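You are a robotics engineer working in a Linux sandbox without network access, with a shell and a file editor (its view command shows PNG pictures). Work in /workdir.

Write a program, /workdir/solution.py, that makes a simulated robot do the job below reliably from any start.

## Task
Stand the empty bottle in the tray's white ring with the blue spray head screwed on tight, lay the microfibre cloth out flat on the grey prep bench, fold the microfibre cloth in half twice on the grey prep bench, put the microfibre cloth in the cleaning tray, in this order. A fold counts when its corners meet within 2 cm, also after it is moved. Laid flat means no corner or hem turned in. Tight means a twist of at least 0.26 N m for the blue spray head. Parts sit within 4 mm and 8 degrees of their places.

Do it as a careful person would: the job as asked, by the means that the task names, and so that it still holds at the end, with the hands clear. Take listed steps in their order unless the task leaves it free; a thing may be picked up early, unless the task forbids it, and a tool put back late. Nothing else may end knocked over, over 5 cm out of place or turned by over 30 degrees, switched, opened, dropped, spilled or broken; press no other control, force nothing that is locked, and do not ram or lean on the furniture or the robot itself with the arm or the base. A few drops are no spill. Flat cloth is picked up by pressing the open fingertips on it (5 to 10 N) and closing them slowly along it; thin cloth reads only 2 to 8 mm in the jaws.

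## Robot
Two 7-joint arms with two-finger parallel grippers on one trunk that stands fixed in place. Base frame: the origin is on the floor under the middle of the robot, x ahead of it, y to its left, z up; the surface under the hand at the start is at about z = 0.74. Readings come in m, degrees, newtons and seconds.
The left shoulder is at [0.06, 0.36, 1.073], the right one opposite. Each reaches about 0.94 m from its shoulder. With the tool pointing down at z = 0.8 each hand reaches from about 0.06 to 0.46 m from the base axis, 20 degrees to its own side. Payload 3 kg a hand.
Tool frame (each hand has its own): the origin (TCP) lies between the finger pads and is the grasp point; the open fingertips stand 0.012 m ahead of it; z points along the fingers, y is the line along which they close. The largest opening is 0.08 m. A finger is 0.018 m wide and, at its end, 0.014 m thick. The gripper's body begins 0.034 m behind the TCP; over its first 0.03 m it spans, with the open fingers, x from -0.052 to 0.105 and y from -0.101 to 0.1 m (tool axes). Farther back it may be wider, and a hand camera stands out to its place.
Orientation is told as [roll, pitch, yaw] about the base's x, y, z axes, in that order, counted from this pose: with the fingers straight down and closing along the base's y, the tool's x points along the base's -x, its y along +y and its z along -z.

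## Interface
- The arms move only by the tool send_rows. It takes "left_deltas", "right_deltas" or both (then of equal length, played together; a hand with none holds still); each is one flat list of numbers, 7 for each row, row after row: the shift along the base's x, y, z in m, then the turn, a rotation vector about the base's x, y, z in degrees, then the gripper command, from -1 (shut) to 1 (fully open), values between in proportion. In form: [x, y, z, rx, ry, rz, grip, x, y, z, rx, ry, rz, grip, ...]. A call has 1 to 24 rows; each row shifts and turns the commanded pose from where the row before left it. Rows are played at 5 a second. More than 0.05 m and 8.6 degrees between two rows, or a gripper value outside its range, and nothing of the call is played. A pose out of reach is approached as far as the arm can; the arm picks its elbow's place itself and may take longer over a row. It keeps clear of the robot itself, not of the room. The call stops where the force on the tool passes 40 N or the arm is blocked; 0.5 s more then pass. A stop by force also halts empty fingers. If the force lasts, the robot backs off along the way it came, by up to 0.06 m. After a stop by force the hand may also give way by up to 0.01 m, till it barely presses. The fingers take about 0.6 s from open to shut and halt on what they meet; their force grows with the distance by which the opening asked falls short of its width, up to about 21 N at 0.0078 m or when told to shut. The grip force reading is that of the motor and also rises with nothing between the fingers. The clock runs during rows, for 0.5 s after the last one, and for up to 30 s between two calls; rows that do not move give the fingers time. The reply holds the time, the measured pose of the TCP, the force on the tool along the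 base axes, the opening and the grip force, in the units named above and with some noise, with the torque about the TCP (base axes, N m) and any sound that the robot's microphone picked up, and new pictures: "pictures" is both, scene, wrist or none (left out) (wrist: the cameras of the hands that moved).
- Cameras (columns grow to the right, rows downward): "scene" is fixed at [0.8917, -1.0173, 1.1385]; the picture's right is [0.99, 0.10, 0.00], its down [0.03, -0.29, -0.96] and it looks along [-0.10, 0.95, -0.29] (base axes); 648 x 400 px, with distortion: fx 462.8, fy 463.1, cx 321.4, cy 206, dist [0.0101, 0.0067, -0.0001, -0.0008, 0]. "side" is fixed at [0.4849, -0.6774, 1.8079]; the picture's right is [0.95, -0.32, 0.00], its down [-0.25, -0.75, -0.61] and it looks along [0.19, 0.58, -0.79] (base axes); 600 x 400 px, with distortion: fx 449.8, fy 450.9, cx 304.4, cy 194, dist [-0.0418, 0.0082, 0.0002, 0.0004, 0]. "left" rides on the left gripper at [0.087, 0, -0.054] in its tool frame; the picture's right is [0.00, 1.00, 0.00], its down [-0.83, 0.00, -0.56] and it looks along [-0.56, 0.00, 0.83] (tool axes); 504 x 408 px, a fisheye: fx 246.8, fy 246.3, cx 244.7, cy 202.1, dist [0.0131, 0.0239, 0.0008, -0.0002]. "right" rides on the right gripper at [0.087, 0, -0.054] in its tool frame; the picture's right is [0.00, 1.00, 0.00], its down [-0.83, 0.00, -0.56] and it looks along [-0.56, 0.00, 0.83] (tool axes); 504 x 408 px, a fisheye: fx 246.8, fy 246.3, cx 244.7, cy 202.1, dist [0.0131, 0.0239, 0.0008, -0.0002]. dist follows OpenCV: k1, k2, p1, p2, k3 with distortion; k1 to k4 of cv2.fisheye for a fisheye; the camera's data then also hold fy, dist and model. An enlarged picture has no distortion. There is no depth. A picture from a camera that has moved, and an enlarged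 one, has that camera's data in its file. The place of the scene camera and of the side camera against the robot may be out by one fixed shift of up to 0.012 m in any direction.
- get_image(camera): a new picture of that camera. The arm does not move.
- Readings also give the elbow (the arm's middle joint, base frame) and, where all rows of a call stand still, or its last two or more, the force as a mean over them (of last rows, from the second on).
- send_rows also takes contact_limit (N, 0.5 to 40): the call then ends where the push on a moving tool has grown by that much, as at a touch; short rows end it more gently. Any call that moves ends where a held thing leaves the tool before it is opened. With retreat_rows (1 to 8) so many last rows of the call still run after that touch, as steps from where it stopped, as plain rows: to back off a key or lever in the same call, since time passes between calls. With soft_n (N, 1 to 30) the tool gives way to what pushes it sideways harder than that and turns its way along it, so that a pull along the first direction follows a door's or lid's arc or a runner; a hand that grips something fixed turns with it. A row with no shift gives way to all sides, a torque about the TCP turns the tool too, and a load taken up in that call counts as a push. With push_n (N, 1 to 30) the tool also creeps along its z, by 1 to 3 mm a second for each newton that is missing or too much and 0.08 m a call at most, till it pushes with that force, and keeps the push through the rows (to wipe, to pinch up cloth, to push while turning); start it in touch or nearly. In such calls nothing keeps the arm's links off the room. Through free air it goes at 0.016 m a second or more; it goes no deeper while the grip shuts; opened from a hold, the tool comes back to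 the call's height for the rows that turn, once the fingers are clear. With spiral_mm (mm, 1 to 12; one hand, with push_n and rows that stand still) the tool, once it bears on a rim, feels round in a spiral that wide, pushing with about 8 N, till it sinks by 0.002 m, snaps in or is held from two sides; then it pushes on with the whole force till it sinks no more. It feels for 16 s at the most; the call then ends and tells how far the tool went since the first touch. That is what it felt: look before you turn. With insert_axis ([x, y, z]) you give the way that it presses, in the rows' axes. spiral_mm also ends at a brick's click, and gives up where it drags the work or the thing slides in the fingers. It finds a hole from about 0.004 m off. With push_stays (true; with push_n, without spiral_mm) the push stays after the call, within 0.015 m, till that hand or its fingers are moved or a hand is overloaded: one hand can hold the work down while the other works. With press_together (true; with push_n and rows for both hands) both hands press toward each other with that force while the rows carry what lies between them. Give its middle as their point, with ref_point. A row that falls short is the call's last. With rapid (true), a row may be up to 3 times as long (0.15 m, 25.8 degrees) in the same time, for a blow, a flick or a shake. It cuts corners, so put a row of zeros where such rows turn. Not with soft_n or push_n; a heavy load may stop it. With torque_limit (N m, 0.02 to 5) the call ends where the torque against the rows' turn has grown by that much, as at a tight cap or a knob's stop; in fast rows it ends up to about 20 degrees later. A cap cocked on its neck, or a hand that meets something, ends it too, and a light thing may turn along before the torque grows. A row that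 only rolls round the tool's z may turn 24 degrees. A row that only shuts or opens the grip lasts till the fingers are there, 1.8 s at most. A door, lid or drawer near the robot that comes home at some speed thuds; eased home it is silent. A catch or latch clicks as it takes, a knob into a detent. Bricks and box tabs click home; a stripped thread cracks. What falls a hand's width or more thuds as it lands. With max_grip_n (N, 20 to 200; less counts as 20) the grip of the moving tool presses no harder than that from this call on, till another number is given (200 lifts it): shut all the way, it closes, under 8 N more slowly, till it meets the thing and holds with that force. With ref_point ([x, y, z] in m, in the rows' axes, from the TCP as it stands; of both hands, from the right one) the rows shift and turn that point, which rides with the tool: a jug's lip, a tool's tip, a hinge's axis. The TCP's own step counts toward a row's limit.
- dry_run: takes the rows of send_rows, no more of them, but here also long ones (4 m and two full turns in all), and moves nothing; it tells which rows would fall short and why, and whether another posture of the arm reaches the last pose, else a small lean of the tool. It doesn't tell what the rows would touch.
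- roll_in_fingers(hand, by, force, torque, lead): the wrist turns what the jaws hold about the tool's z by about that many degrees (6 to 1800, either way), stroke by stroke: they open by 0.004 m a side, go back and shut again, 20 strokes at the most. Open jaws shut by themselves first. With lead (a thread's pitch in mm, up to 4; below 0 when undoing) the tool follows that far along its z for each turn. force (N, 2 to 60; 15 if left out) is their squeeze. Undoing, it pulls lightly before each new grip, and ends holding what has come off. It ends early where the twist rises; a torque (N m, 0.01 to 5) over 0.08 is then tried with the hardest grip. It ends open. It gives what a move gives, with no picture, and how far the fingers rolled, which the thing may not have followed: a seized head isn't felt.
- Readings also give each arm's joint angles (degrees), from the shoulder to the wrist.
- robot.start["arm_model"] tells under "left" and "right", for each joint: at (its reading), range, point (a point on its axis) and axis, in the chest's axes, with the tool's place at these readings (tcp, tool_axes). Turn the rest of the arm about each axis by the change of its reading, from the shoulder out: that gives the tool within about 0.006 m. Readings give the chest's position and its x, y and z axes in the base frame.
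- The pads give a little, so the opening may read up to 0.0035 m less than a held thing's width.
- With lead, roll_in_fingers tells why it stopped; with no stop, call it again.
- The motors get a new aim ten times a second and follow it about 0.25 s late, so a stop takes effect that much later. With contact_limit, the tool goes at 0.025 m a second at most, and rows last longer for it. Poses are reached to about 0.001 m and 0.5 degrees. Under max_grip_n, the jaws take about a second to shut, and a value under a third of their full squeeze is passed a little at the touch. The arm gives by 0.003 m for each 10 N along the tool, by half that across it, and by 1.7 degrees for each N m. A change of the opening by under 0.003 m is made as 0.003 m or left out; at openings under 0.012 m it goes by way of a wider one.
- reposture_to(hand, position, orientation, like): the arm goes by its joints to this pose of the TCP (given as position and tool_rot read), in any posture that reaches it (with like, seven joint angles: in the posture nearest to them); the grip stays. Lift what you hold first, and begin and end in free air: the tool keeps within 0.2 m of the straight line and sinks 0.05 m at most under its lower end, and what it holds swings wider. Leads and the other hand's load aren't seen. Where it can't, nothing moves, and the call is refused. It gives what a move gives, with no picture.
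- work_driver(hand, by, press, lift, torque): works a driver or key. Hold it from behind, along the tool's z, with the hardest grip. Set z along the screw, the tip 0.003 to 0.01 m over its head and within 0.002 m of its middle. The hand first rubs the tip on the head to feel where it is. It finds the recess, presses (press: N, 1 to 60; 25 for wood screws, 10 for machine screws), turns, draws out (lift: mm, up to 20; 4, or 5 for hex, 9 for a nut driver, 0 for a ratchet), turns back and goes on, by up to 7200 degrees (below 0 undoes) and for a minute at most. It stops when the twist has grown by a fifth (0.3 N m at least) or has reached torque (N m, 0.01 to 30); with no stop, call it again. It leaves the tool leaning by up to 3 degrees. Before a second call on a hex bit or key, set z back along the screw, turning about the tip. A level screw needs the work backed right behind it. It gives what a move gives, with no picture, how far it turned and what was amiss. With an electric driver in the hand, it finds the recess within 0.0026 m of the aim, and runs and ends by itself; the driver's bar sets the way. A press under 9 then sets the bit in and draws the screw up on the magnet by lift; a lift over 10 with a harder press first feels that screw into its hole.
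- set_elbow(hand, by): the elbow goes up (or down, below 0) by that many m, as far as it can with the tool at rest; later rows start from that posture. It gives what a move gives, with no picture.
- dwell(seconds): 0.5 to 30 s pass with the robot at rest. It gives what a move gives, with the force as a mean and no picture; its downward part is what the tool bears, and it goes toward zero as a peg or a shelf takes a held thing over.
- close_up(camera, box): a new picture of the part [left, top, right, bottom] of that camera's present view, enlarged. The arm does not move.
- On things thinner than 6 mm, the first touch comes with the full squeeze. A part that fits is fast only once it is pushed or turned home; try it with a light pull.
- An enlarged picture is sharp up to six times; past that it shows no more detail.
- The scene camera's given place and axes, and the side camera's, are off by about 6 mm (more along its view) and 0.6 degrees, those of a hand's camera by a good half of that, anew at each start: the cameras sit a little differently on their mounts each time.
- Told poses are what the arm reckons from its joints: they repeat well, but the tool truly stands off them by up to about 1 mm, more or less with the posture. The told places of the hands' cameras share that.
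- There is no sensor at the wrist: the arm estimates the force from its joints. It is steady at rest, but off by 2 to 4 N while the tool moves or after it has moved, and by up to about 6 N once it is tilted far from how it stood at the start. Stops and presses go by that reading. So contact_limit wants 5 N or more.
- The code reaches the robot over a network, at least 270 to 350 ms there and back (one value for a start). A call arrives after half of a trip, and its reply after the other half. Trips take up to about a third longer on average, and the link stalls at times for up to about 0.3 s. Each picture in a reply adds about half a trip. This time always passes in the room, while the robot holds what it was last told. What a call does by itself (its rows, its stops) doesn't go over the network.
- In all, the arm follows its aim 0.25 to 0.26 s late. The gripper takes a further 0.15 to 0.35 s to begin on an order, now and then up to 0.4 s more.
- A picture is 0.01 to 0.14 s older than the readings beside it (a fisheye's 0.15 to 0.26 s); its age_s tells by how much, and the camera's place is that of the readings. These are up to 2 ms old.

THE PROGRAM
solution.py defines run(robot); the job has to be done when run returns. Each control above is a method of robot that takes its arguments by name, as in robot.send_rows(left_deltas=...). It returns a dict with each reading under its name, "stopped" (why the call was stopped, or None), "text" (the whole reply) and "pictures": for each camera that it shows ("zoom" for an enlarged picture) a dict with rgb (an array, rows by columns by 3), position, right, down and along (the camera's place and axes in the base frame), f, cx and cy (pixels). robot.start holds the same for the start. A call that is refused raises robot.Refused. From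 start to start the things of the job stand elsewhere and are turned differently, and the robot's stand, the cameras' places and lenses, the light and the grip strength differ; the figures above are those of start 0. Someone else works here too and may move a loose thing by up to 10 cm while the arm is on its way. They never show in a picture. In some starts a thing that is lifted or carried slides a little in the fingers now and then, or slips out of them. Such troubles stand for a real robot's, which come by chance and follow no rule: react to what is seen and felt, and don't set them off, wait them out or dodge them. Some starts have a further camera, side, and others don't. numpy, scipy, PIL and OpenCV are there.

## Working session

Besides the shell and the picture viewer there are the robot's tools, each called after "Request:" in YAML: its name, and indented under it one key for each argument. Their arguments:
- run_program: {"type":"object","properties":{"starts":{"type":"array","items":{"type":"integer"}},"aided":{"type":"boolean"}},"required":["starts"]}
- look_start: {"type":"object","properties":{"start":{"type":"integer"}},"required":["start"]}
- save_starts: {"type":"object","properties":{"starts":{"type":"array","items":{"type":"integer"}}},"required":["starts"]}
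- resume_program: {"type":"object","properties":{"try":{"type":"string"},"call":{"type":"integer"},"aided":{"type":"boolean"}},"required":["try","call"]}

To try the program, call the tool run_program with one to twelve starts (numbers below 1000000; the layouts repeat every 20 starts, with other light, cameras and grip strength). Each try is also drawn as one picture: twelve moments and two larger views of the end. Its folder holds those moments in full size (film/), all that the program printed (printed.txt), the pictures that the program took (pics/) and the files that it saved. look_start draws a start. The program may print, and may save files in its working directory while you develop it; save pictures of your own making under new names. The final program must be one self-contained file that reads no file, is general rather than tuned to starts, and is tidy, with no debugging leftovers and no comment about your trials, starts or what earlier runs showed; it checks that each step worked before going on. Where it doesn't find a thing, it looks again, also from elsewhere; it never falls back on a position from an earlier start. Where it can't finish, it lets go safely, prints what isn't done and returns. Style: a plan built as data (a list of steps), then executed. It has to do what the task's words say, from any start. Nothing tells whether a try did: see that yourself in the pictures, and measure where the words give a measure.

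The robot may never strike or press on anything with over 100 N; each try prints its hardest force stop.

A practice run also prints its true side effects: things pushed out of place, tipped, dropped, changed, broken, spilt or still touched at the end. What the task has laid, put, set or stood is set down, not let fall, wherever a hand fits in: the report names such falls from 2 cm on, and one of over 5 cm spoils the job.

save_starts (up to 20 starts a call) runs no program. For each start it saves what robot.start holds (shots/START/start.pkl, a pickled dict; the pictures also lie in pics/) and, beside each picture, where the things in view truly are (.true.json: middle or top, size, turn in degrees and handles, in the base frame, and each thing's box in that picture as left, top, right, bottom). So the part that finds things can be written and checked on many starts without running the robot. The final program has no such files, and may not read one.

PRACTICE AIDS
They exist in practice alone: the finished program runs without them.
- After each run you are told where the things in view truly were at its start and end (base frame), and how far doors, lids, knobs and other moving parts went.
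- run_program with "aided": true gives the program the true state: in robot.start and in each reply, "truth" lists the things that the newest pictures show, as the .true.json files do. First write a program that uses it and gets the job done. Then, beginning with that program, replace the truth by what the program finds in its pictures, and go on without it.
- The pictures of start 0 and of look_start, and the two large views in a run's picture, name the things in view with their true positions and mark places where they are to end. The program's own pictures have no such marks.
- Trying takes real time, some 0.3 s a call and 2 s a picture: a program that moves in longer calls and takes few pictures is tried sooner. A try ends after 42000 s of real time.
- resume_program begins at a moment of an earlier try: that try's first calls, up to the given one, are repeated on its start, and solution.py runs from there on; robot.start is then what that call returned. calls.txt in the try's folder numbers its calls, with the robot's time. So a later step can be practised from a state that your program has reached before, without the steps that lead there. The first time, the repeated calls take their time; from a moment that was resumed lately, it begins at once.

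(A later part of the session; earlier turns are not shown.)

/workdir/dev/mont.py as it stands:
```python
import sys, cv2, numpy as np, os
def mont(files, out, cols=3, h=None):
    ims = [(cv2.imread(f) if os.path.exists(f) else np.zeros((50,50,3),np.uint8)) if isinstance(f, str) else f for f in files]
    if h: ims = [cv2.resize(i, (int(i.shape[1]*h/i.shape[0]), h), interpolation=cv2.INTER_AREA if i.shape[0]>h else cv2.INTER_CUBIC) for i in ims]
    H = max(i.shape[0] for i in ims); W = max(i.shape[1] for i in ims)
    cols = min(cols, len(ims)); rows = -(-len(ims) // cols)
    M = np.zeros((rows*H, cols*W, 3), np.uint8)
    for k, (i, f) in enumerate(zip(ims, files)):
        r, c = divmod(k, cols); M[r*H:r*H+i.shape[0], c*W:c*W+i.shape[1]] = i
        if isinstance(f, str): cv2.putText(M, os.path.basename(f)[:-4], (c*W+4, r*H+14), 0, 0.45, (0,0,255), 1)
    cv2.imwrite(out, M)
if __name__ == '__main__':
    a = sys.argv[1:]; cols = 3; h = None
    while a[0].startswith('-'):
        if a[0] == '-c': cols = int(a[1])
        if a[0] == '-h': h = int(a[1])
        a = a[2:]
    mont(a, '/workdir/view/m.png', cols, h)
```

```bash
cd /workdir; ls dev; grep -h "out of reach" runs/032_start154/log.txt | head -3 | cut -c130-500; for s in 146 149 152 151; do echo "--- $s"; awk '/== lay the cloth/{f=1} f' runs/032_start$s/log.txt | grep -v "PIC\|see_tip\|close_on_cloth.*w4[0-9]\.[0-9] " | awk '{t=$1+0} (t>105 && t<235) || /^!!/' | cut -c1-260 | head -34; done
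```

```text
__pycache__
base.py
build.py
core.py
counter
ed.py
fast.py
hook.py
kin.py
lg.py
mock.py
mont.py
off.py
q
r_fold.py
rep.py
resume.py
rig2.py
v.py
v2.py
x1.py
x2.py
x3.py
 right hand out of reach, approached as far as the arm can: row 10 (row 10: the arm would meet the other arm; short by 0.011 m and 0.0 degrees)
 6) 0.58 top47 right hand out of reach, approached as far as the arm can: row 1 (row 1: the arm would meet the other arm; short by 0.022 m and 0.0 degrees)

--- 146
106 travel_alone/go L(430 558 1081) y-30 w79.8 R(379 -364 774) y0 w2.4 (383 -364 36) (273 -76 19) (378 -21 8) (369 -147 23) 0.44 top70
111 find_diagonal/trail_from_right_hand L(430 557 1081) y-30 w79.8 R(379 216 1189) y0 w2.4 (383 216 452) (394 280 150) (370 138 44) (341 219 224) 0.18 top452
116 find_diagonal/trail_from_right_hand L(430 558 1080) y-30 w79.8 R(378 -365 774) y0 w2.4 (382 -365 36) (180 -124 0) (380 31 10) (347 -148 9) 0.78 top36
120 travel_alone/go L(473 -89 1023) y-20 w79.8 R(379 -364 774) y0 w2.4 (383 -364 36) (180 -124 0) (380 31 10) (347 -148 9) 0.78 top36
124 travel_alone/go L(375 14 870) y-11 w79.8 R(379 -364 774) y0 w2.4 (383 -364 36) (180 -125 0) (380 31 10) (347 -148 9) 0.78 top36
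135 close_on_cloth/close_on_cloth L(380 13 754) y-11 w5.3 R(379 -364 774) y0 w2.4 (383 -364 36) (189 -115 7) (370 14 22) (348 -146 9) 0.74 top36
139 open_out/lay_doubled L(619 274 988) y0 w2.5 R(570 -101 988) y0 w2.4 (574 -101 251) (531 145 60) (610 274 256) (681 25 81) 0.43 top256
142 open_out/lay_doubled L(410 274 768) y0 w2.5 R(360 -102 769) y0 w2.4 (364 -102 32) (518 111 2) (400 273 36) (562 6 2) 0.58 top36
145 take_short_hem/release_cloth L(410 274 767) y0 w2.5 R(360 -101 879) y0 w30.4 (339 -110 6) (519 112 2) (401 274 35) (562 8 2) 0.6 top35
149 travel_alone/go L(410 274 767) y0 w2.5 R(543 99 1041) y29 w80.0 (339 -110 6) (519 113 2) (400 274 35) (562 9 2) 0.6 top35
152 take_short_hem/release_cloth L(409 274 877) y0 w29.5 R(543 99 1041) y29 w80.0 (339 -111 6) (520 113 2) (416 290 35) (562 8 2) 0.61 top35
156 travel_alone/go L(429 560 1078) y-29 w79.8 R(346 -99 869) y-19 w80.0 (339 -111 6) (520 113 2) (416 290 36) (562 8 2) 0.61 top36
162 close_on_cloth/close_on_cloth L(429 560 1078) y-30 w79.8 R(344 -100 754) y-19 w2.5 (347 -101 19) (514 97 2) (425 290 11) (555 -9 2) 0.61 top19
164 open_out/take_short_hem L(429 560 1078) y-30 w79.8 R(343 -103 783) y27 w2.2 (347 -102 48) (512 91 2) (423 285 11) (550 -17 2) 0.6 top48
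170 travel_alone/go L(547 13 867) y-105 w79.8 R(344 -103 782) y27 w2.2 (347 -103 47) (512 91 2) (422 285 11) (550 -17 2) 0.6 top47
!! Trouble('the cloth is not where it was')
172 let_go/lower_cloth L(548 13 867) y-105 w79.8 R(345 -104 778) y27 w2.2 (348 -102 43) (511 89 2) (421 283 11) (550 -18 2) 0.6 top43
173 let_go L(548 13 867) y-105 w79.8 R(344 -104 778) y27 w2.2 (347 -102 43) (511 89 2) (421 283 11) (550 -18 2) 0.6 top43
176 let_go L(548 13 867) y-105 w79.8 R(344 -104 778) y27 w50.1 (325 -132 4) (511 89 2) (421 283 11) (550 -18 2) 0.62 top18
177 let_go L(547 14 915) y-105 w79.8 R(344 -104 778) y27 w50.1 (325 -132 4) (511 89 2) (421 283 11) (550 -18 2) 0.62 top18
178 let_go L(547 14 914) y-105 w79.8 R(345 -104 827) y27 w50.1 (325 -132 4) (511 89 2) (421 283 11) (550 -18 2) 0.62 top18
180 let_go L(546 15 998) y-105 w79.8 R(345 -104 826) y27 w50.1 (325 -132 4) (511 89 2) (421 283 11) (550 -18 2) 0.62 top18
182 let_go L(545 15 998) y-105 w79.8 R(344 -105 998) y27 w50.1 (325 -132 4) (511 89 2) (421 283 11) (550 -18 2) 0.62 top18
186 travel_alone/go L(385 24 1021) y-90 w79.8 R(430 -361 1078) y29 w80.0 (325 -132 4) (511 89 2) (421 283 11) (550 -18 2) 0.62 top18
192 travel_alone/go L(429 560 1077) y-30 w79.8 R(397 263 868) y54 w80.0 (325 -132 4) (511 89 2) (421 283 11) (550 -18 2) 0.62 top18
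199 close_on_cloth/close_on_cloth L(428 560 1077) y-30 w79.8 R(403 263 755) y54 w3.7 (330 -124 4) (506 112 2) (415 289 16) (551 -1 2) 0.61 top22
205 find_diagonal/trail_from_right_hand L(429 560 1078) y-30 w79.8 R(378 215 1185) y0 w3.4 (285 165 69) (425 287 275) (407 220 444) (407 277 148) 0.15 top452
210 find_diagonal/trail_from_right_hand L(429 560 1078) y-30 w79.8 R(379 -364 770) y0 w3.4 (286 -5 2) (466 -217 19) (407 -359 26) (453 -88 5) 0.55 top37
214 travel_alone/go L(471 -86 1021) y-20 w79.8 R(379 -364 770) y0 w3.4 (286 -5 2) (465 -217 19) (407 -360 25) (453 -88 5) 0.55 top37
218 travel_alone/go L(285 -19 868) y7 w79.8 R(379 -364 770) y0 w3.4 (286 -5 2) (466 -217 19) (407 -360 26) (453 -88 5) 0.55 top37
225 close_on_cloth/close_on_cloth L(284 -20 754) y7 w2.5 R(379 -364 770) y0 w3.4 (282 -21 15) (468 -220 20) (407 -360 26) (462 -92 5) 0.54 top37
229 open_out/lay_doubled L(620 274 988) y0 w2.5 R(568 -101 985) y0 w3.6 (618 273 248) (625 12 112) (597 -96 244) (624 124 64) 0.25 top252
232 open_out/lay_doubled L(410 274 768) y0 w2.5 R(359 -101 765) y0 w3.6 (408 274 28) (491 -8 20) (387 -96 24) (553 88 8) 0.54 top32
--- 149
108 travel_alone/go L(431 514 1080) y-30 w79.5 R(379 -386 774) y0 w2.4 (382 -386 36) (488 -111 2) (390 -23 8) (521 -202 7) 0.54 top36
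113 find_diagonal/trail_from_right_hand L(431 513 1080) y-30 w79.5 R(379 194 1190) y0 w2.4 (381 194 452) (404 244 144) (391 104 49) (339 229 225) 0.17 top452
118 find_diagonal/trail_from_right_hand L(431 513 1080) y-30 w79.5 R(379 -386 774) y0 w2.4 (381 -386 36) (454 -105 2) (384 -5 9) (538 -214 7) 0.58 top36
124 travel_alone/go L(474 -110 1023) y-20 w79.5 R(380 -385 774) y0 w2.4 (382 -385 36) (454 -105 2) (384 -5 9) (538 -214 7) 0.58 top36
128 travel_alone/go L(377 -20 870) y-15 w79.5 R(380 -386 774) y0 w2.4 (382 -386 36) (454 -105 2) (384 -5 9) (538 -214 7) 0.58 top36
134 close_on_cloth/close_on_cloth L(383 -21 755) y-15 w2.4 R(380 -385 774) y0 w2.4 (382 -386 36) (456 -107 2) (383 -21 15) (538 -214 7) 0.57 top36
139 open_out/lay_doubled L(619 252 988) y0 w2.4 R(522 -122 989) y0 w2.4 (523 -122 251) (618 129 138) (619 252 248) (622 0 64) 0.32 top251
142 open_out/lay_doubled L(409 252 767) y0 w2.4 R(311 -123 769) y0 w2.4 (313 -123 31) (485 106 2) (409 252 28) (527 -33 7) 0.6 top36
146 take_short_hem/release_cloth L(409 252 768) y0 w2.4 R(312 -123 879) y0 w30.3 (291 -129 4) (489 108 2) (409 252 28) (526 -32 7) 0.62 top28
151 travel_alone/go L(409 252 768) y0 w2.4 R(519 78 1042) y30 w79.8 (291 -129 4) (489 108 2) (409 252 28) (526 -32 7) 0.62 top28
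154 take_short_hem/release_cloth L(409 252 878) y0 w30.3 R(519 78 1042) y30 w79.8 (291 -129 4) (489 108 2) (415 275 17) (526 -32 7) 0.63 top28
158 travel_alone/go L(429 515 1078) y-30 w79.5 R(320 -110 869) y-21 w79.8 (291 -129 4) (489 108 2) (415 275 17) (526 -32 7) 0.63 top28
!! Trouble('the cloth is not where it was')
160 let_go L(429 515 1078) y-30 w79.5 R(320 -110 869) y-21 w79.8 (291 -129 4) (489 108 2) (415 275 17) (526 -32 7) 0.63 top28
162 let_go L(429 515 1078) y-30 w79.5 R(320 -110 869) y-21 w79.8 (291 -129 4) (489 108 2) (415 275 17) (526 -32 7) 0.63 top28
164 let_go L(427 515 1126) y-30 w79.5 R(320 -110 869) y-21 w79.8 (291 -129 4) (489 108 2) (415 275 17) (526 -32 7) 0.63 top28
165 let_go L(427 515 1125) y-30 w79.5 R(320 -110 919) y-21 w79.8 (291 -129 4) (489 108 2) (415 275 17) (526 -32 7) 0.63 top28
166 let_go L(426 516 1123) y-30 w79.5 R(320 -110 919) y-21 w79.8 (291 -129 4) (489 108 2) (415 275 17) (526 -32 7) 0.63 top28
168 let_go L(426 516 1123) y-30 w79.5 R(320 -109 999) y-21 w79.8 (291 -129 4) (489 108 2) (415 275 17) (526 -32 7) 0.63 top28
173 travel_alone/go L(367 0 1020) y-90 w79.5 R(430 -360 1079) y30 w79.8 (291 -129 4) (489 108 2) (415 275 17) (526 -32 7) 0.63 top28
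179 travel_alone/go L(492 22 1081) y-22 w79.5 R(430 -360 1079) y30 w79.8 (291 -129 4) (489 108 2) (415 275 17) (526 -32 7) 0.63 top28
184 travel_alone/go L(430 514 1078) y-30 w79.5 R(474 109 869) y95 w79.8 (291 -129 4) (489 108 2) (415 275 17) (526 -32 7) 0.63 top28
192 close_on_cloth/close_on_cloth L(430 514 1078) y-30 w79.5 R(476 112 757) y95 w3.3 (297 -123 4) (477 107 5) (422 278 16) (533 -30 7) 0.62 top24
198 find_diagonal/trail_from_right_hand L(430 514 1078) y-30 w79.5 R(379 193 1187) y180 w3.3 (421 273 141) (383 194 435) (418 260 251) (394 162 41) 0.17 top446
203 find_diagonal/trail_from_right_hand L(430 515 1077) y-30 w79.5 R(379 -387 773) y179 w3.3 (490 -103 5) (382 -386 21) (430 -186 5) (328 -9 6) 0.65 top39
207 travel_alone/go L(473 -108 1020) y-20 w79.5 R(380 -386 772) y179 w3.3 (490 -103 5) (382 -385 21) (430 -186 5) (328 -9 6) 0.65 top39
212 travel_alone/go L(329 -24 868) y-161 w79.5 R(380 -386 772) y179 w3.3 (490 -103 5) (382 -386 21) (430 -186 5) (328 -9 6) 0.65 top39
225 close_on_cloth/close_on_cloth L(331 -23 755) y-161 w3.0 R(379 -386 772) y179 w3.3 (488 -104 7) (382 -385 21) (433 -185 6) (332 -22 3) 0.66 top41
230 open_out/lay_doubled L(619 252 987) y-180 w3.0 R(521 -123 987) y180 w3.3 (626 116 65) (525 -122 236) (610 45 188) (620 253 235) 0.4 top249
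230 open_out/lay_doubled L(619 252 987) y-180 w3.0 R(521 -123 987) y180 w3.3 (626 116 65) (525 -122 236) (610 45 188) (620 253 235) 0.4 top249
!! Trouble('a hand would strike the stand or the bottle')
232 let_go/lower_cloth L(518 288 777) y-180 w3.0 R(420 -89 777) y179 w3.3 (598 144 2) (424 -88 26) (526 73 5) (519 290 26) 0.64 top43
234 let_go L(518 288 777) y-180 w50.4 R(420 -89 777) y179 w3.3 (606 134 2) (424 -88 26) (529 60 5) (501 294 5) 0.68 top37
--- 152
111 travel_alone/go L(430 611 1082) y-30 w80.1 R(380 -331 774) y0 w2.2 (378 -332 25) (355 -15 20) (376 -4 2) (484 -121 43) 0.42 top43
116 find_diagonal/trail_from_right_hand L(429 611 1081) y-30 w80.1 R(380 247 1189) y0 w2.2 (379 247 440) (308 281 125) (345 217 27) (381 302 201) 0.15 top440
121 find_diagonal/trail_from_right_hand L(429 611 1081) y-30 w80.1 R(380 -333 773) y0 w2.2 (378 -333 24) (366 -16 11) (320 65 11) (479 -135 7) 0.5 top29
127 travel_alone/go L(473 -54 1024) y-20 w80.1 R(380 -332 773) y0 w2.2 (378 -333 24) (366 -16 11) (320 65 11) (479 -135 7) 0.49 top30
132 travel_alone/go L(322 54 871) y-158 w80.1 R(380 -333 773) y0 w2.2 (378 -333 25) (366 -16 11) (320 65 11) (479 -135 7) 0.5 top30
139 close_on_cloth/close_on_cloth L(322 52 755) y-158 w3.3 R(380 -333 773) y0 w2.2 (378 -333 25) (357 -16 10) (313 48 3) (476 -130 6) 0.48 top32
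143 open_out/lay_doubled L(619 305 988) y-179 w3.3 R(570 -70 989) y0 w2.2 (569 -70 240) (654 176 55) (611 305 235) (618 70 42) 0.27 top241
146 open_out/lay_doubled L(409 305 768) y-179 w3.3 R(360 -71 769) y0 w2.2 (360 -71 20) (571 160 2) (401 305 16) (553 60 6) 0.58 top22
149 take_short_hem/release_cloth L(409 306 768) y-179 w3.3 R(360 -70 878) y0 w30.1 (351 -77 25) (571 160 2) (401 306 16) (553 61 6) 0.58 top27
154 travel_alone/go L(409 305 768) y-179 w3.3 R(544 131 1041) y29 w79.4 (352 -76 25) (570 161 2) (401 305 16) (553 61 6) 0.58 top28
158 open_out/take_short_hem L(408 308 783) y-41 w2.4 R(544 131 1041) y29 w79.4 (353 -74 25) (568 172 2) (415 297 33) (553 66 6) 0.55 top37
161 travel_alone/go L(408 308 783) y-41 w2.4 R(557 160 868) y92 w79.4 (353 -73 25) (568 172 2) (415 297 33) (553 66 6) 0.55 top37
!! Trouble('a pose is out of reach')
165 let_go/lower_cloth L(408 308 779) y-41 w2.4 R(556 160 868) y92 w43.6 (353 -69 25) (567 176 2) (415 300 28) (553 70 6) 0.55 top33
167 let_go L(408 308 780) y-41 w50.2 R(556 160 868) y92 w43.6 (353 -70 25) (568 176 2) (412 302 43) (553 70 6) 0.57 top47
169 let_go L(408 308 780) y-41 w50.2 R(556 160 868) y92 w49.5 (353 -70 25) (568 176 2) (412 302 43) (553 70 6) 0.57 top47
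171 let_go L(365 350 829) y-41 w50.2 R(557 160 868) y92 w49.5 (353 -70 25) (568 176 2) (383 337 10) (553 70 6) 0.59 top27
173 let_go L(366 349 829) y-41 w50.2 R(598 117 918) y92 w49.5 (353 -70 25) (568 176 2) (383 337 10) (553 70 6) 0.59 top27
175 let_go L(365 348 1000) y-41 w50.2 R(599 117 918) y92 w49.5 (353 -70 25) (568 176 2) (383 337 10) (553 70 6) 0.59 top27
176 let_go L(366 349 1000) y-41 w50.2 R(598 117 1000) y92 w49.5 (353 -70 25) (568 176 2) (383 337 10) (553 70 6) 0.59 top27
180 travel_alone/go L(464 40 1023) y-89 w80.1 R(430 -360 1080) y30 w79.4 (353 -70 25) (568 176 2) (383 337 10) (553 70 6) 0.59 top27
185 travel_alone/go L(521 83 1083) y-22 w80.1 R(430 -360 1080) y30 w79.4 (353 -70 25) (568 176 2) (383 337 10) (553 70 6) 0.59 top27
191 travel_alone/go L(429 610 1080) y-29 w80.1 R(383 329 870) y26 w79.4 (353 -70 25) (568 176 2) (383 337 10) (553 70 6) 0.59 top27
200 close_on_cloth/close_on_cloth L(429 610 1080) y-29 w80.1 R(390 326 756) y26 w3.3 (355 -56 26) (562 193 2) (387 325 7) (549 89 6) 0.58 top28
204 find_diagonal/trail_from_right_hand L(429 610 1080) y-29 w80.1 R(379 248 1186) y0 w3.3 (397 160 55) (455 287 232) (377 248 438) (387 339 155) 0.13 top446
210 find_diagonal/trail_from_right_hand L(429 610 1080) y-29 w80.1 R(380 -331 772) y0 w3.3 (424 32 26) (426 -118 18) (376 -330 23) (215 -78 5) 0.52 top33
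216 travel_alone/go L(472 -56 1023) y-19 w80.1 R(380 -331 772) y0 w3.3 (424 32 26) (426 -118 18) (377 -330 23) (215 -78 5) 0.52 top33
219 travel_alone/go L(417 22 870) y-22 w80.1 R(380 -331 772) y0 w3.3 (424 32 26) (426 -118 18) (377 -331 24) (215 -78 5) 0.52 top34
228 close_on_cloth/close_on_cloth L(429 15 756) y-22 w3.5 R(380 -331 772) y0 w3.3 (429 15 27) (438 -119 12) (377 -330 24) (224 -71 5) 0.52 top34
233 open_out/lay_doubled L(620 305 987) y0 w3.5 R(569 -69 986) y0 w3.3 (620 305 258) (636 138 233) (567 -68 238) (568 170 60) 0.29 top258
--- 151
108 travel_alone/go L(430 514 1080) y-30 w79.8 R(380 -425 774) y0 w2.1 (379 -425 24) (322 -110 17) (397 -107 4) (519 -239 3) 0.47 top34
113 find_diagonal/trail_from_right_hand L(430 513 1080) y-30 w79.8 R(381 155 1189) y0 w2.1 (381 155 439) (425 217 128) (394 70 37) (359 156 202) 0.16 top439
118 find_diagonal/trail_from_right_hand L(430 513 1080) y-30 w79.8 R(380 -425 774) y0 w2.1 (379 -425 24) (351 -105 18) (354 -46 11) (531 -245 5) 0.5 top39
123 travel_alone/go L(474 -149 1024) y-19 w79.8 R(380 -425 774) y0 w2.1 (379 -425 24) (351 -105 18) (354 -46 11) (531 -245 5) 0.5 top39
126 travel_alone/go L(349 -61 871) y-13 w79.8 R(380 -425 774) y0 w2.1 (379 -425 24) (351 -105 18) (354 -46 11) (531 -245 5) 0.5 top39
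133 close_on_cloth/close_on_cloth L(353 -64 756) y-13 w2.3 R(380 -425 774) y0 w2.1 (379 -425 24) (342 -104 17) (345 -61 19) (531 -246 4) 0.49 top35
137 open_out/lay_doubled L(619 213 987) y0 w2.3 R(570 -162 989) y0 w2.1 (570 -162 239) (653 109 107) (611 213 250) (627 -15 50) 0.27 top250
140 open_out/lay_doubled L(409 213 768) y0 w2.3 R(360 -163 769) y0 w2.1 (360 -163 19) (540 91 2) (401 213 31) (570 -44 4) 0.58 top31
143 take_short_hem/release_cloth L(409 213 767) y0 w2.3 R(360 -162 879) y0 w30.2 (351 -168 14) (540 91 2) (401 213 30) (570 -43 5) 0.58 top30
148 travel_alone/go L(409 213 767) y0 w2.3 R(544 38 1042) y30 w80.1 (351 -168 15) (540 92 2) (401 213 30) (570 -42 5) 0.58 top30
151 open_out/take_short_hem L(408 216 781) y-42 w2.3 R(544 38 1042) y30 w80.1 (352 -165 15) (539 96 2) (403 223 43) (570 -38 5) 0.58 top43
154 travel_alone/go L(408 216 781) y-42 w2.3 R(526 90 869) y90 w80.1 (352 -165 15) (539 96 2) (403 223 43) (570 -38 5) 0.58 top43
161 close_on_cloth/close_on_cloth L(408 216 781) y-42 w2.3 R(527 98 755) y90 w3.4 (353 -157 14) (527 96 3) (403 222 43) (577 -41 5) 0.56 top43
164 lay_flat/open_out L(419 208 997) y-90 w2.3 R(420 12 997) y90 w3.4 (398 -58 5) (421 13 244) (419 216 258) (551 148 2) 0.32 top258
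165 open_out/lay_down L(318 208 1108) y-90 w2.3 R(318 13 1109) y90 w3.4 (265 -29 58) (319 12 356) (319 215 372) (403 117 79) 0.14 top372
167 open_out/lay_down L(319 219 1108) y-91 w2.3 R(318 3 1109) y90 w3.4 (321 -38 55) (318 2 356) (320 226 372) (359 212 63) 0.1 top372 stopped in row 1 (right hand): the force on the tool changed by as much as was asked; the commanded pose now lies on the row's
171 open_out/lay_down L(680 209 767) y-89 w2.3 R(682 10 766) y89 w3.4 (373 -8 2) (682 9 14) (680 216 30) (409 248 4) 0.87 top30
174 lay_down/release_cloth L(680 209 877) y-89 w25.2 R(682 10 877) y89 w25.2 (373 -8 2) (707 -17 2) (734 186 15) (408 247 4) 0.94 top35
181 travel_alone/go L(537 43 1022) y-89 w79.6 R(432 -361 1079) y30 w79.8 (373 -8 2) (707 -17 2) (734 186 15) (408 247 4) 0.94 top35
187 travel_alone/go L(422 233 869) y-98 w79.6 R(390 3 869) y81 w79.8 (373 -8 2) (707 -17 2) (734 186 15) (408 247 4) 0.94 top35
201 close_on_cloth/close_on_cloth L(422 234 754) y-97 w3.4 R(390 1 754) y81 w3.4 (389 -5 2) (690 -35 2) (727 204 2) (422 236 9) 0.95 top18
204 lay_flat/lay_by_hem L(485 223 998) y-90 w3.4 R(486 4 999) y89 w3.4 (486 -2 247) (604 -5 2) (620 236 2) (485 224 254) 0.43 top262
206 lay_by_hem/lay_down L(319 219 1108) y-90 w3.1 R(320 0 1108) y90 w3.4 (319 -6 356) (314 -4 50) (297 240 48) (318 221 364) 0.12 top371
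207 lay_by_hem/lay_down L(320 219 1108) y-90 w3.1 R(320 0 1108) y90 w3.4 (319 -6 356) (317 -4 50) (295 238 47) (318 221 364) 0.12 top371
210 lay_by_hem/lay_down L(679 220 766) y-90 w3.1 R(680 1 767) y90 w3.4 (679 -6 15) (379 -13 10) (373 238 7) (679 221 21) 0.93 top33
213 lay_down/release_cloth L(680 219 877) y-90 w25.2 R(680 1 876) y90 w25.2 (711 -13 6) (379 -13 10) (373 238 8) (703 235 12) 1.0 top12
217 travel_alone/go L(536 43 1021) y-89 w80.1 R(430 -360 1078) y30 w79.8 (711 -13 6) (379 -13 10) (373 238 8) (703 235 12) 1.0 top12
224 travel_alone/go L(376 220 868) y-88 w80.1 R(383 6 868) y91 w79.8 (711 -13 6) (379 -13 10) (373 238 8) (703 235 12) 1.0 top12
228 close_on_cloth/close_on_cloth L(376 218 757) y-88 w33.5 R(382 9 758) y91 w34.3 (711 -13 6) (380 -13 11) (373 238 8) (703 235 12) 1.0 top12
```

```bash
cd /workdir; ls runs/032_start147/*.jpg | tail -26 | xargs -n1 basename | tr '\n' ' '; grep -n "out of reach" runs/032_start154/calls.txt | head -3 | cut -c1-600; tail -12 runs/032_start147/log.txt | cut -c1-220
```

```text
029_trail_from_right_hand.jpg 030_see_tip.jpg 031_take_short_hem.jpg 032_see_tip.jpg 033_see_cloth.jpg 034_see_tip.jpg 035_see_tip.jpg 036_close_on_cloth.jpg 037_see_tip.jpg 038_see_tip.jpg 039_see_cloth.jpg 040_see_tip.jpg 041_close_on_cloth.jpg 042_lift_left_end.jpg 043_see_cloth.jpg 044_.jpg 045_.jpg 046_.jpg 047_.jpg 048_see_tray.jpg 049_see_cloth.jpg 050_see_tip.jpg 051_close_on_cloth.jpg 052_see_tray.jpg 053_.jpg 054_.jpg 257 stow_cloth/draw_into_tray L(502 621 769) y-2 w6.8 R(429 -360 1077) y30 w79.8 (583 527 14) (582 521 6) (579 541 16) (571 521 17) 0.25 top40
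260 draw_into_tray/release_cloth L(502 621 879) y-2 w39.9 R(429 -360 1077) y30 w79.8 (582 513 13) (580 507 6) (579 527 16) (570 507 17) 0.26 top38
263 travel_alone/go L(513 466 1059) y-79 w79.8 R(429 -361 1077) y30 w79.8 T-0.12/0.09 b(632 599 826) y-65 t0 h(798 -721 21) y132 t97
263 PIC 052_see_tray left
## tray t262 z6 (2 6 13) (-10 0 17) (-1 20 16) xy 21 3d 22 top38 d181 b141 a-1
263 go L(513 466 1059) y-79 w79.8 R(429 -361 1077) y30 w79.8 (582 513 13) (580 507 6) (579 527 16) (570 507 17) 0.26 top38
267 go L(622 383 859) y0 w79.8 R(429 -361 1077) y30 w79.8 (582 513 13) (580 507 6) (579 527 16) (570 507 17) 0.26 top38
267 PIC 053_ left
267 go L(622 383 859) y0 w79.8 R(429 -361 1077) y30 w79.8 (582 513 13) (580 507 6) (579 527 16) (570 507 17) 0.26 top38 3.11 times; it has an f, cx and cy of its own
267 go L(622 383 859) y0 w79.8 R(429 -361 1077) y30 w79.8 (582 513 13) (580 507 6) (579 527 16) (570 507 17) 0.26 top38 3.11 times; it has an f, cx and cy of its own
== take the hands clear
272 travel_alone/go L(428 662 1076) y-29 w79.8 R(429 -361 1077) y30 w79.8 (582 513 13) (580 507 6) (579 527 16) (570 507 17) 0.26 top38
```

```bash
cd /workdir; R=runs/032_start147; python dev/mont.py -c 4 -h 380 $R/036*.jpg $R/041*.jpg $R/042*.jpg $R/043*.jpg $R/044*.jpg $R/045*.jpg $R/046*.jpg $R/047*.jpg $R/051*.jpg $R/052*.jpg $R/053*.jpg $R/054*.jpg
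```

```text
(no output)
```

View /workdir/view/m.png

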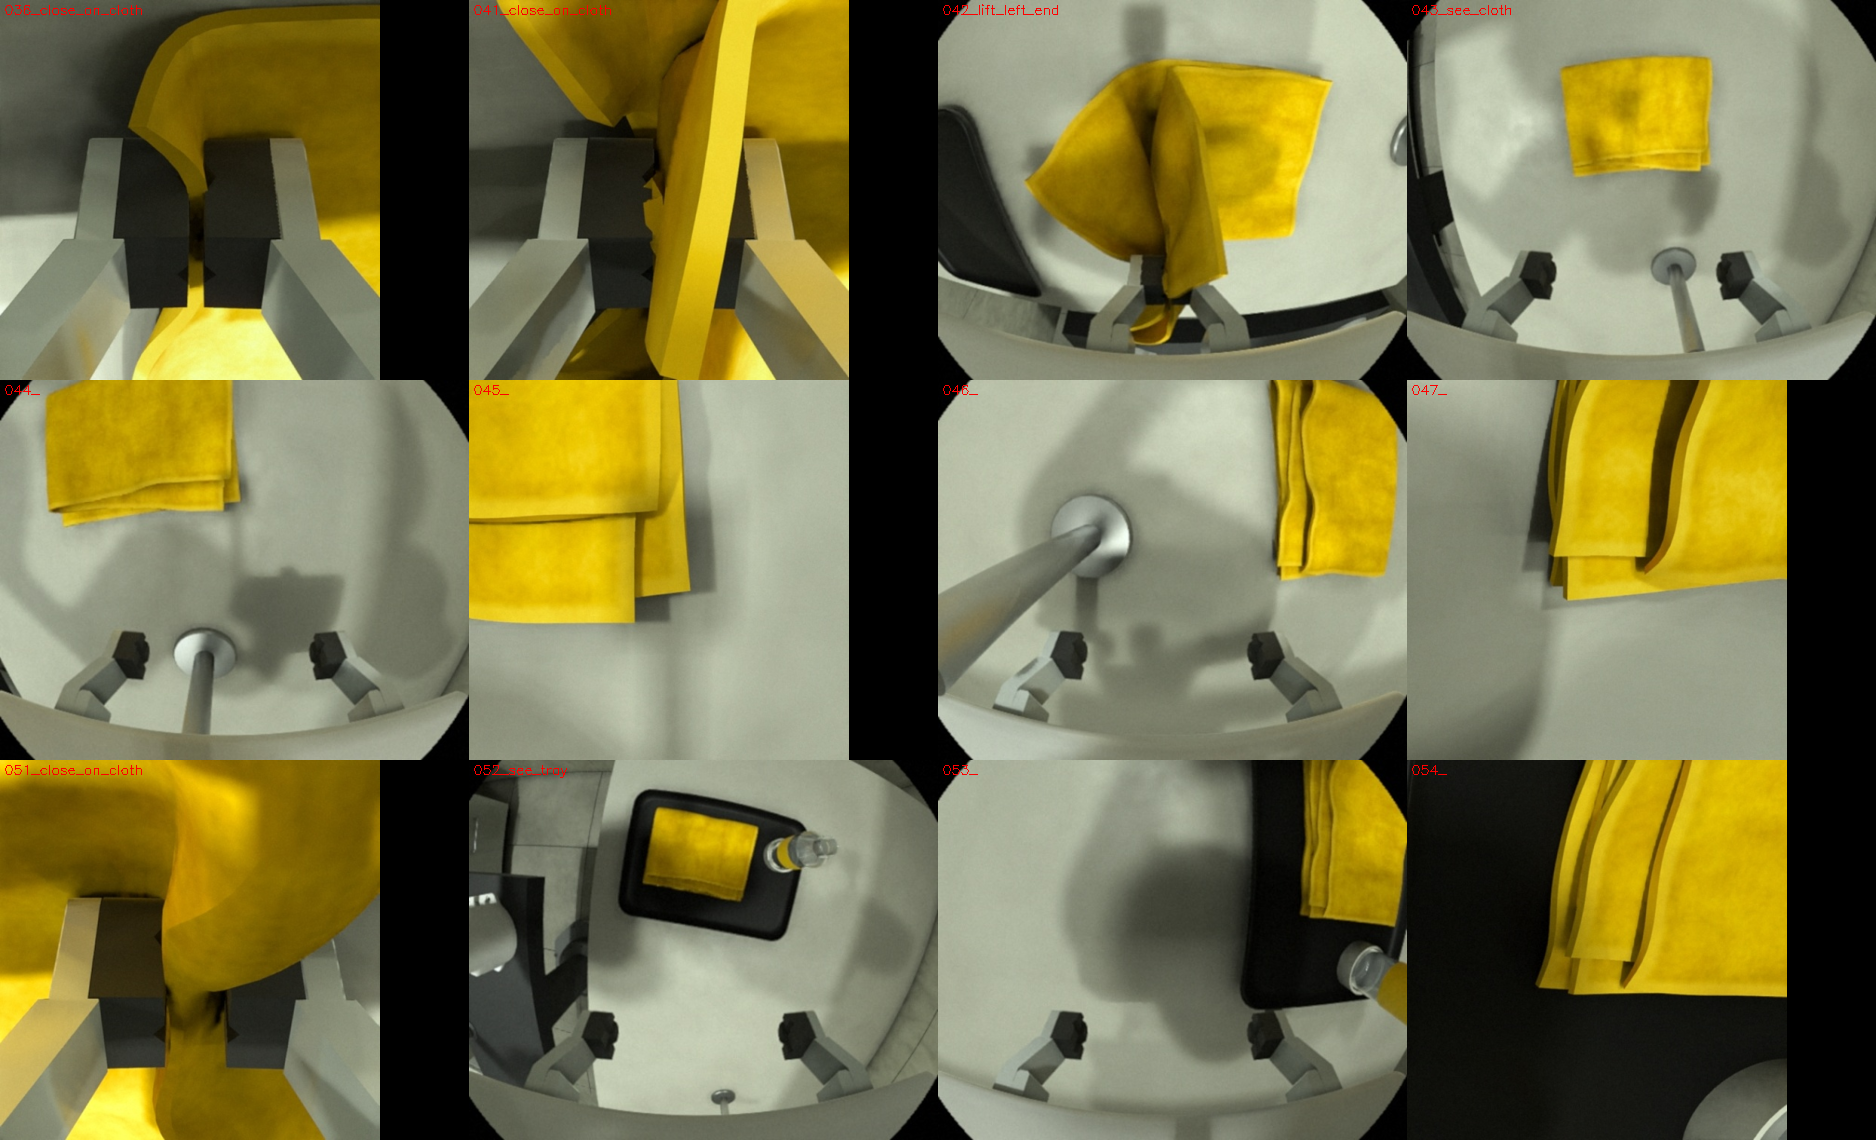

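```bash
cd /workdir; ls runs | sed 's/_start.*//' | uniq -c | tr '\n' ' '; echo; cat dev/v2.py | head -30; for r in 026 027 028 029 030 031; do grep -H '^##' runs/${r}_*/log.txt 2>/dev/null | grep -v " flat\| f1" | sed 's/runs\///; s/\/log.txt:##//' | cut -c1-130; done | head -90
```

```text
      1 002       1 003       1 004       1 005       1 006       1 007       1 008       6 009       8 010       8 011      10 012       1 013       1 014       1 015       1 016       1 017       1 018       1 019       1 020       1 021       1 022       7 023       4 024       6 025       4 026       1 027       1 028       1 029      12 030      12 031      12 032 
import cv2,sys,os,numpy as np
sys.path.insert(0,'/workdir/dev')
from mont import mont
# v2.py cols h runs(comma) names(comma) : cropped montage
L=[]; h=int(sys.argv[2])
for r in sys.argv[3].split(','):
    for n in sys.argv[4].split(','):
        f=f'/workdir/runs/{r}/{n}.png'
        i=cv2.imread(f) if os.path.exists(f) else np.zeros((400,400,3),np.uint8); H,W=i.shape[:2]
        if n.endswith('_o') and n[:4] in('fold','tray'): i=i[70:370,70:370]
        elif n.endswith('s'): i=i[H//5:H*4//5,W//5:W*4//5]
        i=cv2.resize(i,(h,h) if abs(i.shape[1]/i.shape[0]-1)<0.3 else (int(i.shape[1]*h/i.shape[0]),h),interpolation=cv2.INTER_AREA if i.shape[0]>h else cv2.INTER_CUBIC)
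        cv2.putText(i,r.replace('_start','/')+' '+n,(3,12),0,0.4,(0,0,255),1); L.append(i)
mont(L,'/workdir/view/m.png',int(sys.argv[1]))
030_start120 f2 v1 z2 (1 -4 5) (7 -5 16) (7 10 18) xy 15 3d 20 top39 d176 b136
030_start120 f2 loop z2 (1 -5 5) (7 -5 16) (8 12 18) xy 18 3d 22 top38 d177 b136
030_start120 f2 corn z2 (1 -5 5) (7 -5 14) (9 11 16) xy 17 3d 20 top38 d176 b135
030_start123 f2 v1 z2 (10 -4 2) (11 -5 16) (4 7 18) xy 13 3d 20 top45 d173 b136
030_start123 f2 loop z2 (10 -4 2) (11 -4 16) (5 8 18) xy 13 3d 20 top44 d173 b136
030_start123 f2 corn z2 (11 -4 2) (11 -5 15) (5 8 16) xy 13 3d 19 top44 d172 b137
030_start124 f2 v2 z2 (1 -7 4) (3 -6 11) (0 6 15) xy 13 3d 17 top45 d173 b135
030_start124 f2 loop z2 (1 -7 4) (3 -6 12) (0 7 15) xy 14 3d 17 top44 d173 b136
030_start124 f2 corn z2 (1 -7 5) (3 -5 11) (-1 8 14) xy 15 3d 17 top44 d173 b136
030_start124 f2 v1 z3 (12 1 2) (14 1 18) (10 21 25) xy 23 3d 32 top46 d176 b141
030_start124 f2 loop z2 (12 -1 2) (13 -2 17) (7 17 23) xy 19 3d 28 top44 d175 b136
030_start124 f2 corn z2 (12 0 2) (12 -2 17) (6 13 16) xy 16 3d 20 top44 d174 b136
030_start124 tray z5 (10 4 12) (9 0 31) (3 19 40) xy 19 3d 39 top57 d186 b139
030_start126 f2 v1 z2 (-1 -8 5) (7 -5 15) (-1 4 22) xy 12 3d 20 top42 d174 b134
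030_start126 f2 loop z2 (0 -7 5) (7 -4 15) (0 5 22) xy 11 3d 20 top41 d173 b134
030_start126 f2 corn z2 (0 -7 5) (7 -5 13) (1 5 18) xy 12 3d 17 top41 d173 b134
030_start126 f2 v2 z2 (-2 -3 5) (-7 -11 28) (-3 218 29) xy 229 3d 229 top41 d170 b242
030_start126 f2 v0 z2 (3 6 4) (-2 -14 17) (-8 19 29) xy 33 3d 35 top42 d175 b145
030_start126 f2 loop z2 (2 5 4) (-4 -21 15) (-4 11 26) xy 31 3d 33 top35 d169 b150
030_start126 f2 corn z2 (3 5 4) (-3 -21 15) (-3 8 20) xy 28 3d 29 top34 d170 b151
030_start126 tray z6 (3 11 10) (-5 -11 22) (-1 22 25) xy 33 3d 33 top42 d178 b150
030_start127 f2 v2 z2 (4 -5 4) (15 -4 16) (5 7 18) xy 15 3d 20 top40 d179 b139
030_start127 f2 loop z2 (4 -5 4) (14 -4 16) (6 9 17) xy 14 3d 20 top40 d179 b139
030_start127 f2 corn z2 (4 -5 4) (15 -5 14) (7 8 16) xy 15 3d 19 top41 d178 b139
030_start128 f2 v1 z2 (7 -3 7) (1 0 15) (-8 24 24) xy 31 3d 35 top46 d174 b158
030_start128 f2 v2 z2 (5 -2 8) (9 3 8) (6 15 20) xy 17 3d 24 top31 d175 b132
030_start128 f2 loop z2 (5 -1 8) (9 4 8) (7 16 20) xy 17 3d 24 top30 d176 b132
030_start128 f2 corn z2 (5 -2 7) (9 3 8) (6 15 18) xy 17 3d 22 top30 d175 b132
030_start131 f2 v0 z2 (5 -1 3) (8 -2 18) (-5 13 18) xy 19 3d 22 top55 d173 b140
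030_start131 f2 loop z2 (6 -2 3) (8 -3 18) (-2 15 17) xy 20 3d 23 top52 d173 b139
030_start131 f2 corn z2 (6 -2 3) (8 -3 15) (-2 15 15) xy 20 3d 22 top51 d171 b139
030_start131 f2 v1 z2 (-3 -1 8) (-2 -4 12) (4 17 21) xy 21 3d 25 top44 d176 b135
030_start131 f2 loop z2 (-4 -2 8) (-1 -4 12) (4 90 20) xy 94 3d 94 top56 d178 b136
030_start131 f2 corn z2 (-4 -2 8) (-1 -3 11) (3 92 21) xy 95 3d 95 top56 d177 b134
030_start131 tray z6 (-3 1 12) (0 0 16) (3 100 27) xy 100 3d 102 top59 d186 b142
031_start136 f2 t383 z2 (-1 -1 10) (-5 -3 25) (-2 7 23) xy 10 3d 23 top33 d174 b137 tray(425 510) y-90
031_start136 f2 patted t390 z2 (-1 -1 8) (-4 -3 23) (-1 7 21) xy 10 3d 21 top33 d174 b137 tray(425 510) y-90
031_start136 tray t417 z6 (3 5 11) (-2 4 28) (9 22 23) xy 23 3d 29 top40 d187 b142 tray(425 510) y-90
031_start136 tray FAILED t417 z6 (3 5 11) (-2 4 28) (9 22 23) xy 23 3d 29 top40 d187 b142 tray(425 510) y-90
031_start137 f2 t321 z2 (-4 -14 4) (-85 -15 7) (11 -4 16) xy 96 3d 96 top35 d183 b138 tray(425 410) y-90
031_start137 f2 patted t327 z2 (-4 -14 4) (-86 -15 7) (12 -3 15) xy 98 3d 98 top35 d183 b138 tray(425 410) y-90
031_start137 tray FAILED t406 z6 (-5 -13 7) (-86 -10 13) (9 6 20) xy 96 3d 97 top39 d188 b148 tray(430 364) y-91
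031_start138 f2 t360 z2 (0 -8 5) (-4 -6 15) (-10 10 32) xy 20 3d 33 top36 d169 b139 tray(423 459) y-90
031_start138 f2 patted t367 z2 (1 -8 5) (-3 -6 14) (-6 11 20) xy 20 3d 25 top36 d169 b139 tray(423 459) y-90
031_start138 tray t395 z6 (1 1 9) (-1 4 18) (-12 27 31) xy 29 3d 39 top40 d177 b152 tray(423 459) y-90
031_start138 tray patted t403 z6 (1 1 9) (-1 4 17) (-11 26 25) xy 28 3d 34 top39 d177 b152 tray(423 459) y-90
031_start139 f2 t375 z2 (-5 -15 2) (-9 -19 17) (17 2 6) xy 33 3d 35 top47 d189 b147 tray(475 560) y-90
031_start139 f2 patted t382 z2 (-5 -15 2) (-9 -19 14) (20 4 2) xy 37 3d 39 top46 d189 b147 tray(475 560) y-90
031_start139 tray t411 z6 (-1 -16 7) (-4 -17 17) (5 3 13) xy 22 3d 22 top41 d186 b148 tray(475 560) y-90
031_start139 tray patted t419 z6 (-1 -16 7) (-4 -18 17) (5 3 13) xy 23 3d 23 top41 d186 b148 tray(475 560) y-90
031_start140 f2 t334 z2 (-1 -11 5) (10 5 15) (-6 8 17) xy 19 3d 23 top45 d177 b139 tray(525 460) y-90
031_start140 f2 patted t341 z2 (-1 -11 5) (10 5 14) (-7 7 16) xy 19 3d 21 top44 d177 b139 tray(525 460) y-90
031_start140 tray t367 z6 (-4 -12 8) (3 8 19) (-15 11 20) xy 25 3d 28 top46 d181 b148 tray(525 460) y-90
031_start140 tray patted t375 z6 (-4 -13 8) (3 8 18) (-15 11 20) xy 26 3d 28 top46 d181 b148 tray(525 460) y-90
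031_start141 f2 FAILED t363 z2 (3 -9 5) (-8 -18 21) (-25 241 27) xy 259 3d 259 top36 d169 b258 tray(524 459) y-90
031_start142 f2 t419 z2 (-1 -10 4) (-3 -32 12) (-13 -20 19) xy 32 3d 33 top44 d175 b146 tray(575 510) y-90
031_start142 f2 patted t427 z2 (0 -10 4) (-2 -32 10) (-12 -20 17) xy 32 3d 33 top44 d175 b146 tray(575 510) y-90
031_start142 tray t453 z6 (-1 -7 9) (-4 -25 17) (-11 -10 23) xy 25 3d 27 top48 d179 b150 tray(575 510) y-90
031_start142 tray patted t461 z6 (-1 -7 9) (-4 -25 16) (-11 -10 22) xy 25 3d 27 top48 d179 b150 tray(575 510) y-90
```

```bash
cd /workdir; cat dev/x1.py | head -70; grep -n "PINCH =" /tmp/src_031/e_cloth.py
```

```text
# ================= parallel experiment
def _rel(job, tag):
    _state(job.body); c = np.array(_truth['microfibre cloth']['own_corners']); c[:, 2] -= .74
    h, d = _gaps(); away, across = job.cloth.away, job.cloth.across
    R = np.array([[*away, 0], [*across, 0], [0, 0, 1]]); c = c[_order[0]] @ R.T
    if tag.startswith('f1'): s = ' '.join(_mm([*(c[a] - c[b])[:2], c[a][2], c[b][2]]) for a, b in ((1, 0), (3, 2)))
    else: s = 'z%d ' % round(c[0][2] * 1000) + ' '.join(_mm([*(c[a] - c[0])[:2], c[a][2]]) for a in (1, 3, 2)) + ' xy %d 3d %d' % (h.max(), d.max())
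    _log('##', tag, s, 'top%d' % (_truth['microfibre cloth']['top_z'] * 1000 - 740), 'd%.0f b%.0f' % (job.cloth.depth * 1000, job.cloth.breadth * 1000))
_order = [None]
def _note_order(job):
    _state(job.body); c = np.array(_truth['microfibre cloth']['own_corners'])[:, :2]
    _order[0] = [int(np.argmin(np.linalg.norm(c - job.cloth.corners[k], axis=1))) for k in (3, 1, 2, 0)]   # far right, near right, far left, near left
def _side(job):
    where = job.cloth.middle
    p = job.body.picture('scene'); job.body.picture('scene', p.box_round(p.pixels(np.array([at(where + d, BENCH) for d in ([.09, .05], [-.09, -.05])]))))
_V1 = [(0.04, Pinch(0.032, 0.05, 0.757, 6, 0)), (0.045, Pinch(0.008, 0.04, 0.757, 6, 3)), (0.055, Pinch(0.013, 0.044, 0.757, 6, 3)), (0.016, Pinch(0.034, 0.05, 0.757, 6, 0))]
_V2 = [(0.065, Pinch(0.015, 0.05, 0.759, 8, 5)), (0.045, Pinch(0.010, 0.044, 0.759, 8, 5)), (0.08, Pinch(0.010, 0.044, 0.759, 8, 5))]
_cycle = [0]
def _f1(job):
    global FOLD_AT, FOLD_PINCH
    _cycle[0] += 1; k = (_S + _cycle[0]) % 4; FOLD_AT, FOLD_PINCH = _V1[k]; _note_order(job)
    _log('## flat t%d' % job.body.readings['time'], _truth['microfibre cloth']['lies_open'])
    try: fold_once(job)
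    finally: _rel(job, 'f1 v%d' % k)
    if (_S // 4 + _cycle[0]) % 2:
        c = job.cloth
        pat(job, 'left', [c.box[0] + c.away * 0.016 - c.across * s for s in (0.02, 0.073, 0.127, 0.18, 0.234)], nearest_turn(bearing(c.away), 0, 180), 0.757, clear=0.03)
        see_cloth(job, c.middle, 0.3); _rel(job, 'f1 patted')
def _f2(job):
    global REFOLD_AT, EDGE_PINCH
    k = (_S + _cycle[0]) % 3; REFOLD_AT, EDGE_PINCH = _V2[k]
    try: fold_again(job)
    finally: _rel(job, 'f2 v%d' % k)
    _side(job); c = job.cloth; yaw = nearest_turn(bearing(c.across), -90, 180)
    pat(job, 'left', [c.box[2] - c.across * 0.022 - c.away * s for s in (0.03, 0.085, 0.14)], yaw, 0.7635)
    see_cloth(job, c.middle, 0.28); _rel(job, 'f2 loop'); c = job.cloth
    pat(job, 'left', [c.box[3] + c.across * s - c.away * 0.032 for s in (0.07, 0.025)], yaw, 0.7635)
    see_cloth(job, c.middle, 0.28); _rel(job, 'f2 corn'); _side(job)
def _stow(job):
    try: stow_cloth(job)
    finally: _rel(job, 'tray')
def _lay(job): _log('== lay'); _try(lay_flat, job)
def _try(f, job):
    try: f(job)
    except Exception as e: _log('!!', repr(e)); raise
def _lay2(job): _lay(job)
def _mk(f): return lambda job: _try(f, job)
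PLAN[6:10] = [Step('lay', _lay, _lay, 5), Step('f1', _mk(_f1), _lay, 2), Step('f2', _mk(_f2), _lay, 2),
              Step('lay2', _lay2, _lay2, 4), Step('f1', _mk(_f1), _lay2, 2), Step('f2', _mk(_f2), _lay2, 2), Step('stow', _mk(_stow), _lay2, 1)]
10:TIP_PINCH = Pinch(0.013, 0.044, 0.757, 6, 3)
11:DEEP_PINCH = Pinch(0.034, 0.05, 0.757, 7, 0)
12:EDGE_PINCH = Pinch(0.012, 0.046, 0.759, 8, 5)
13:SPINE_PINCH = Pinch(0.015, 0.06, 0.762, 8, 5)
```

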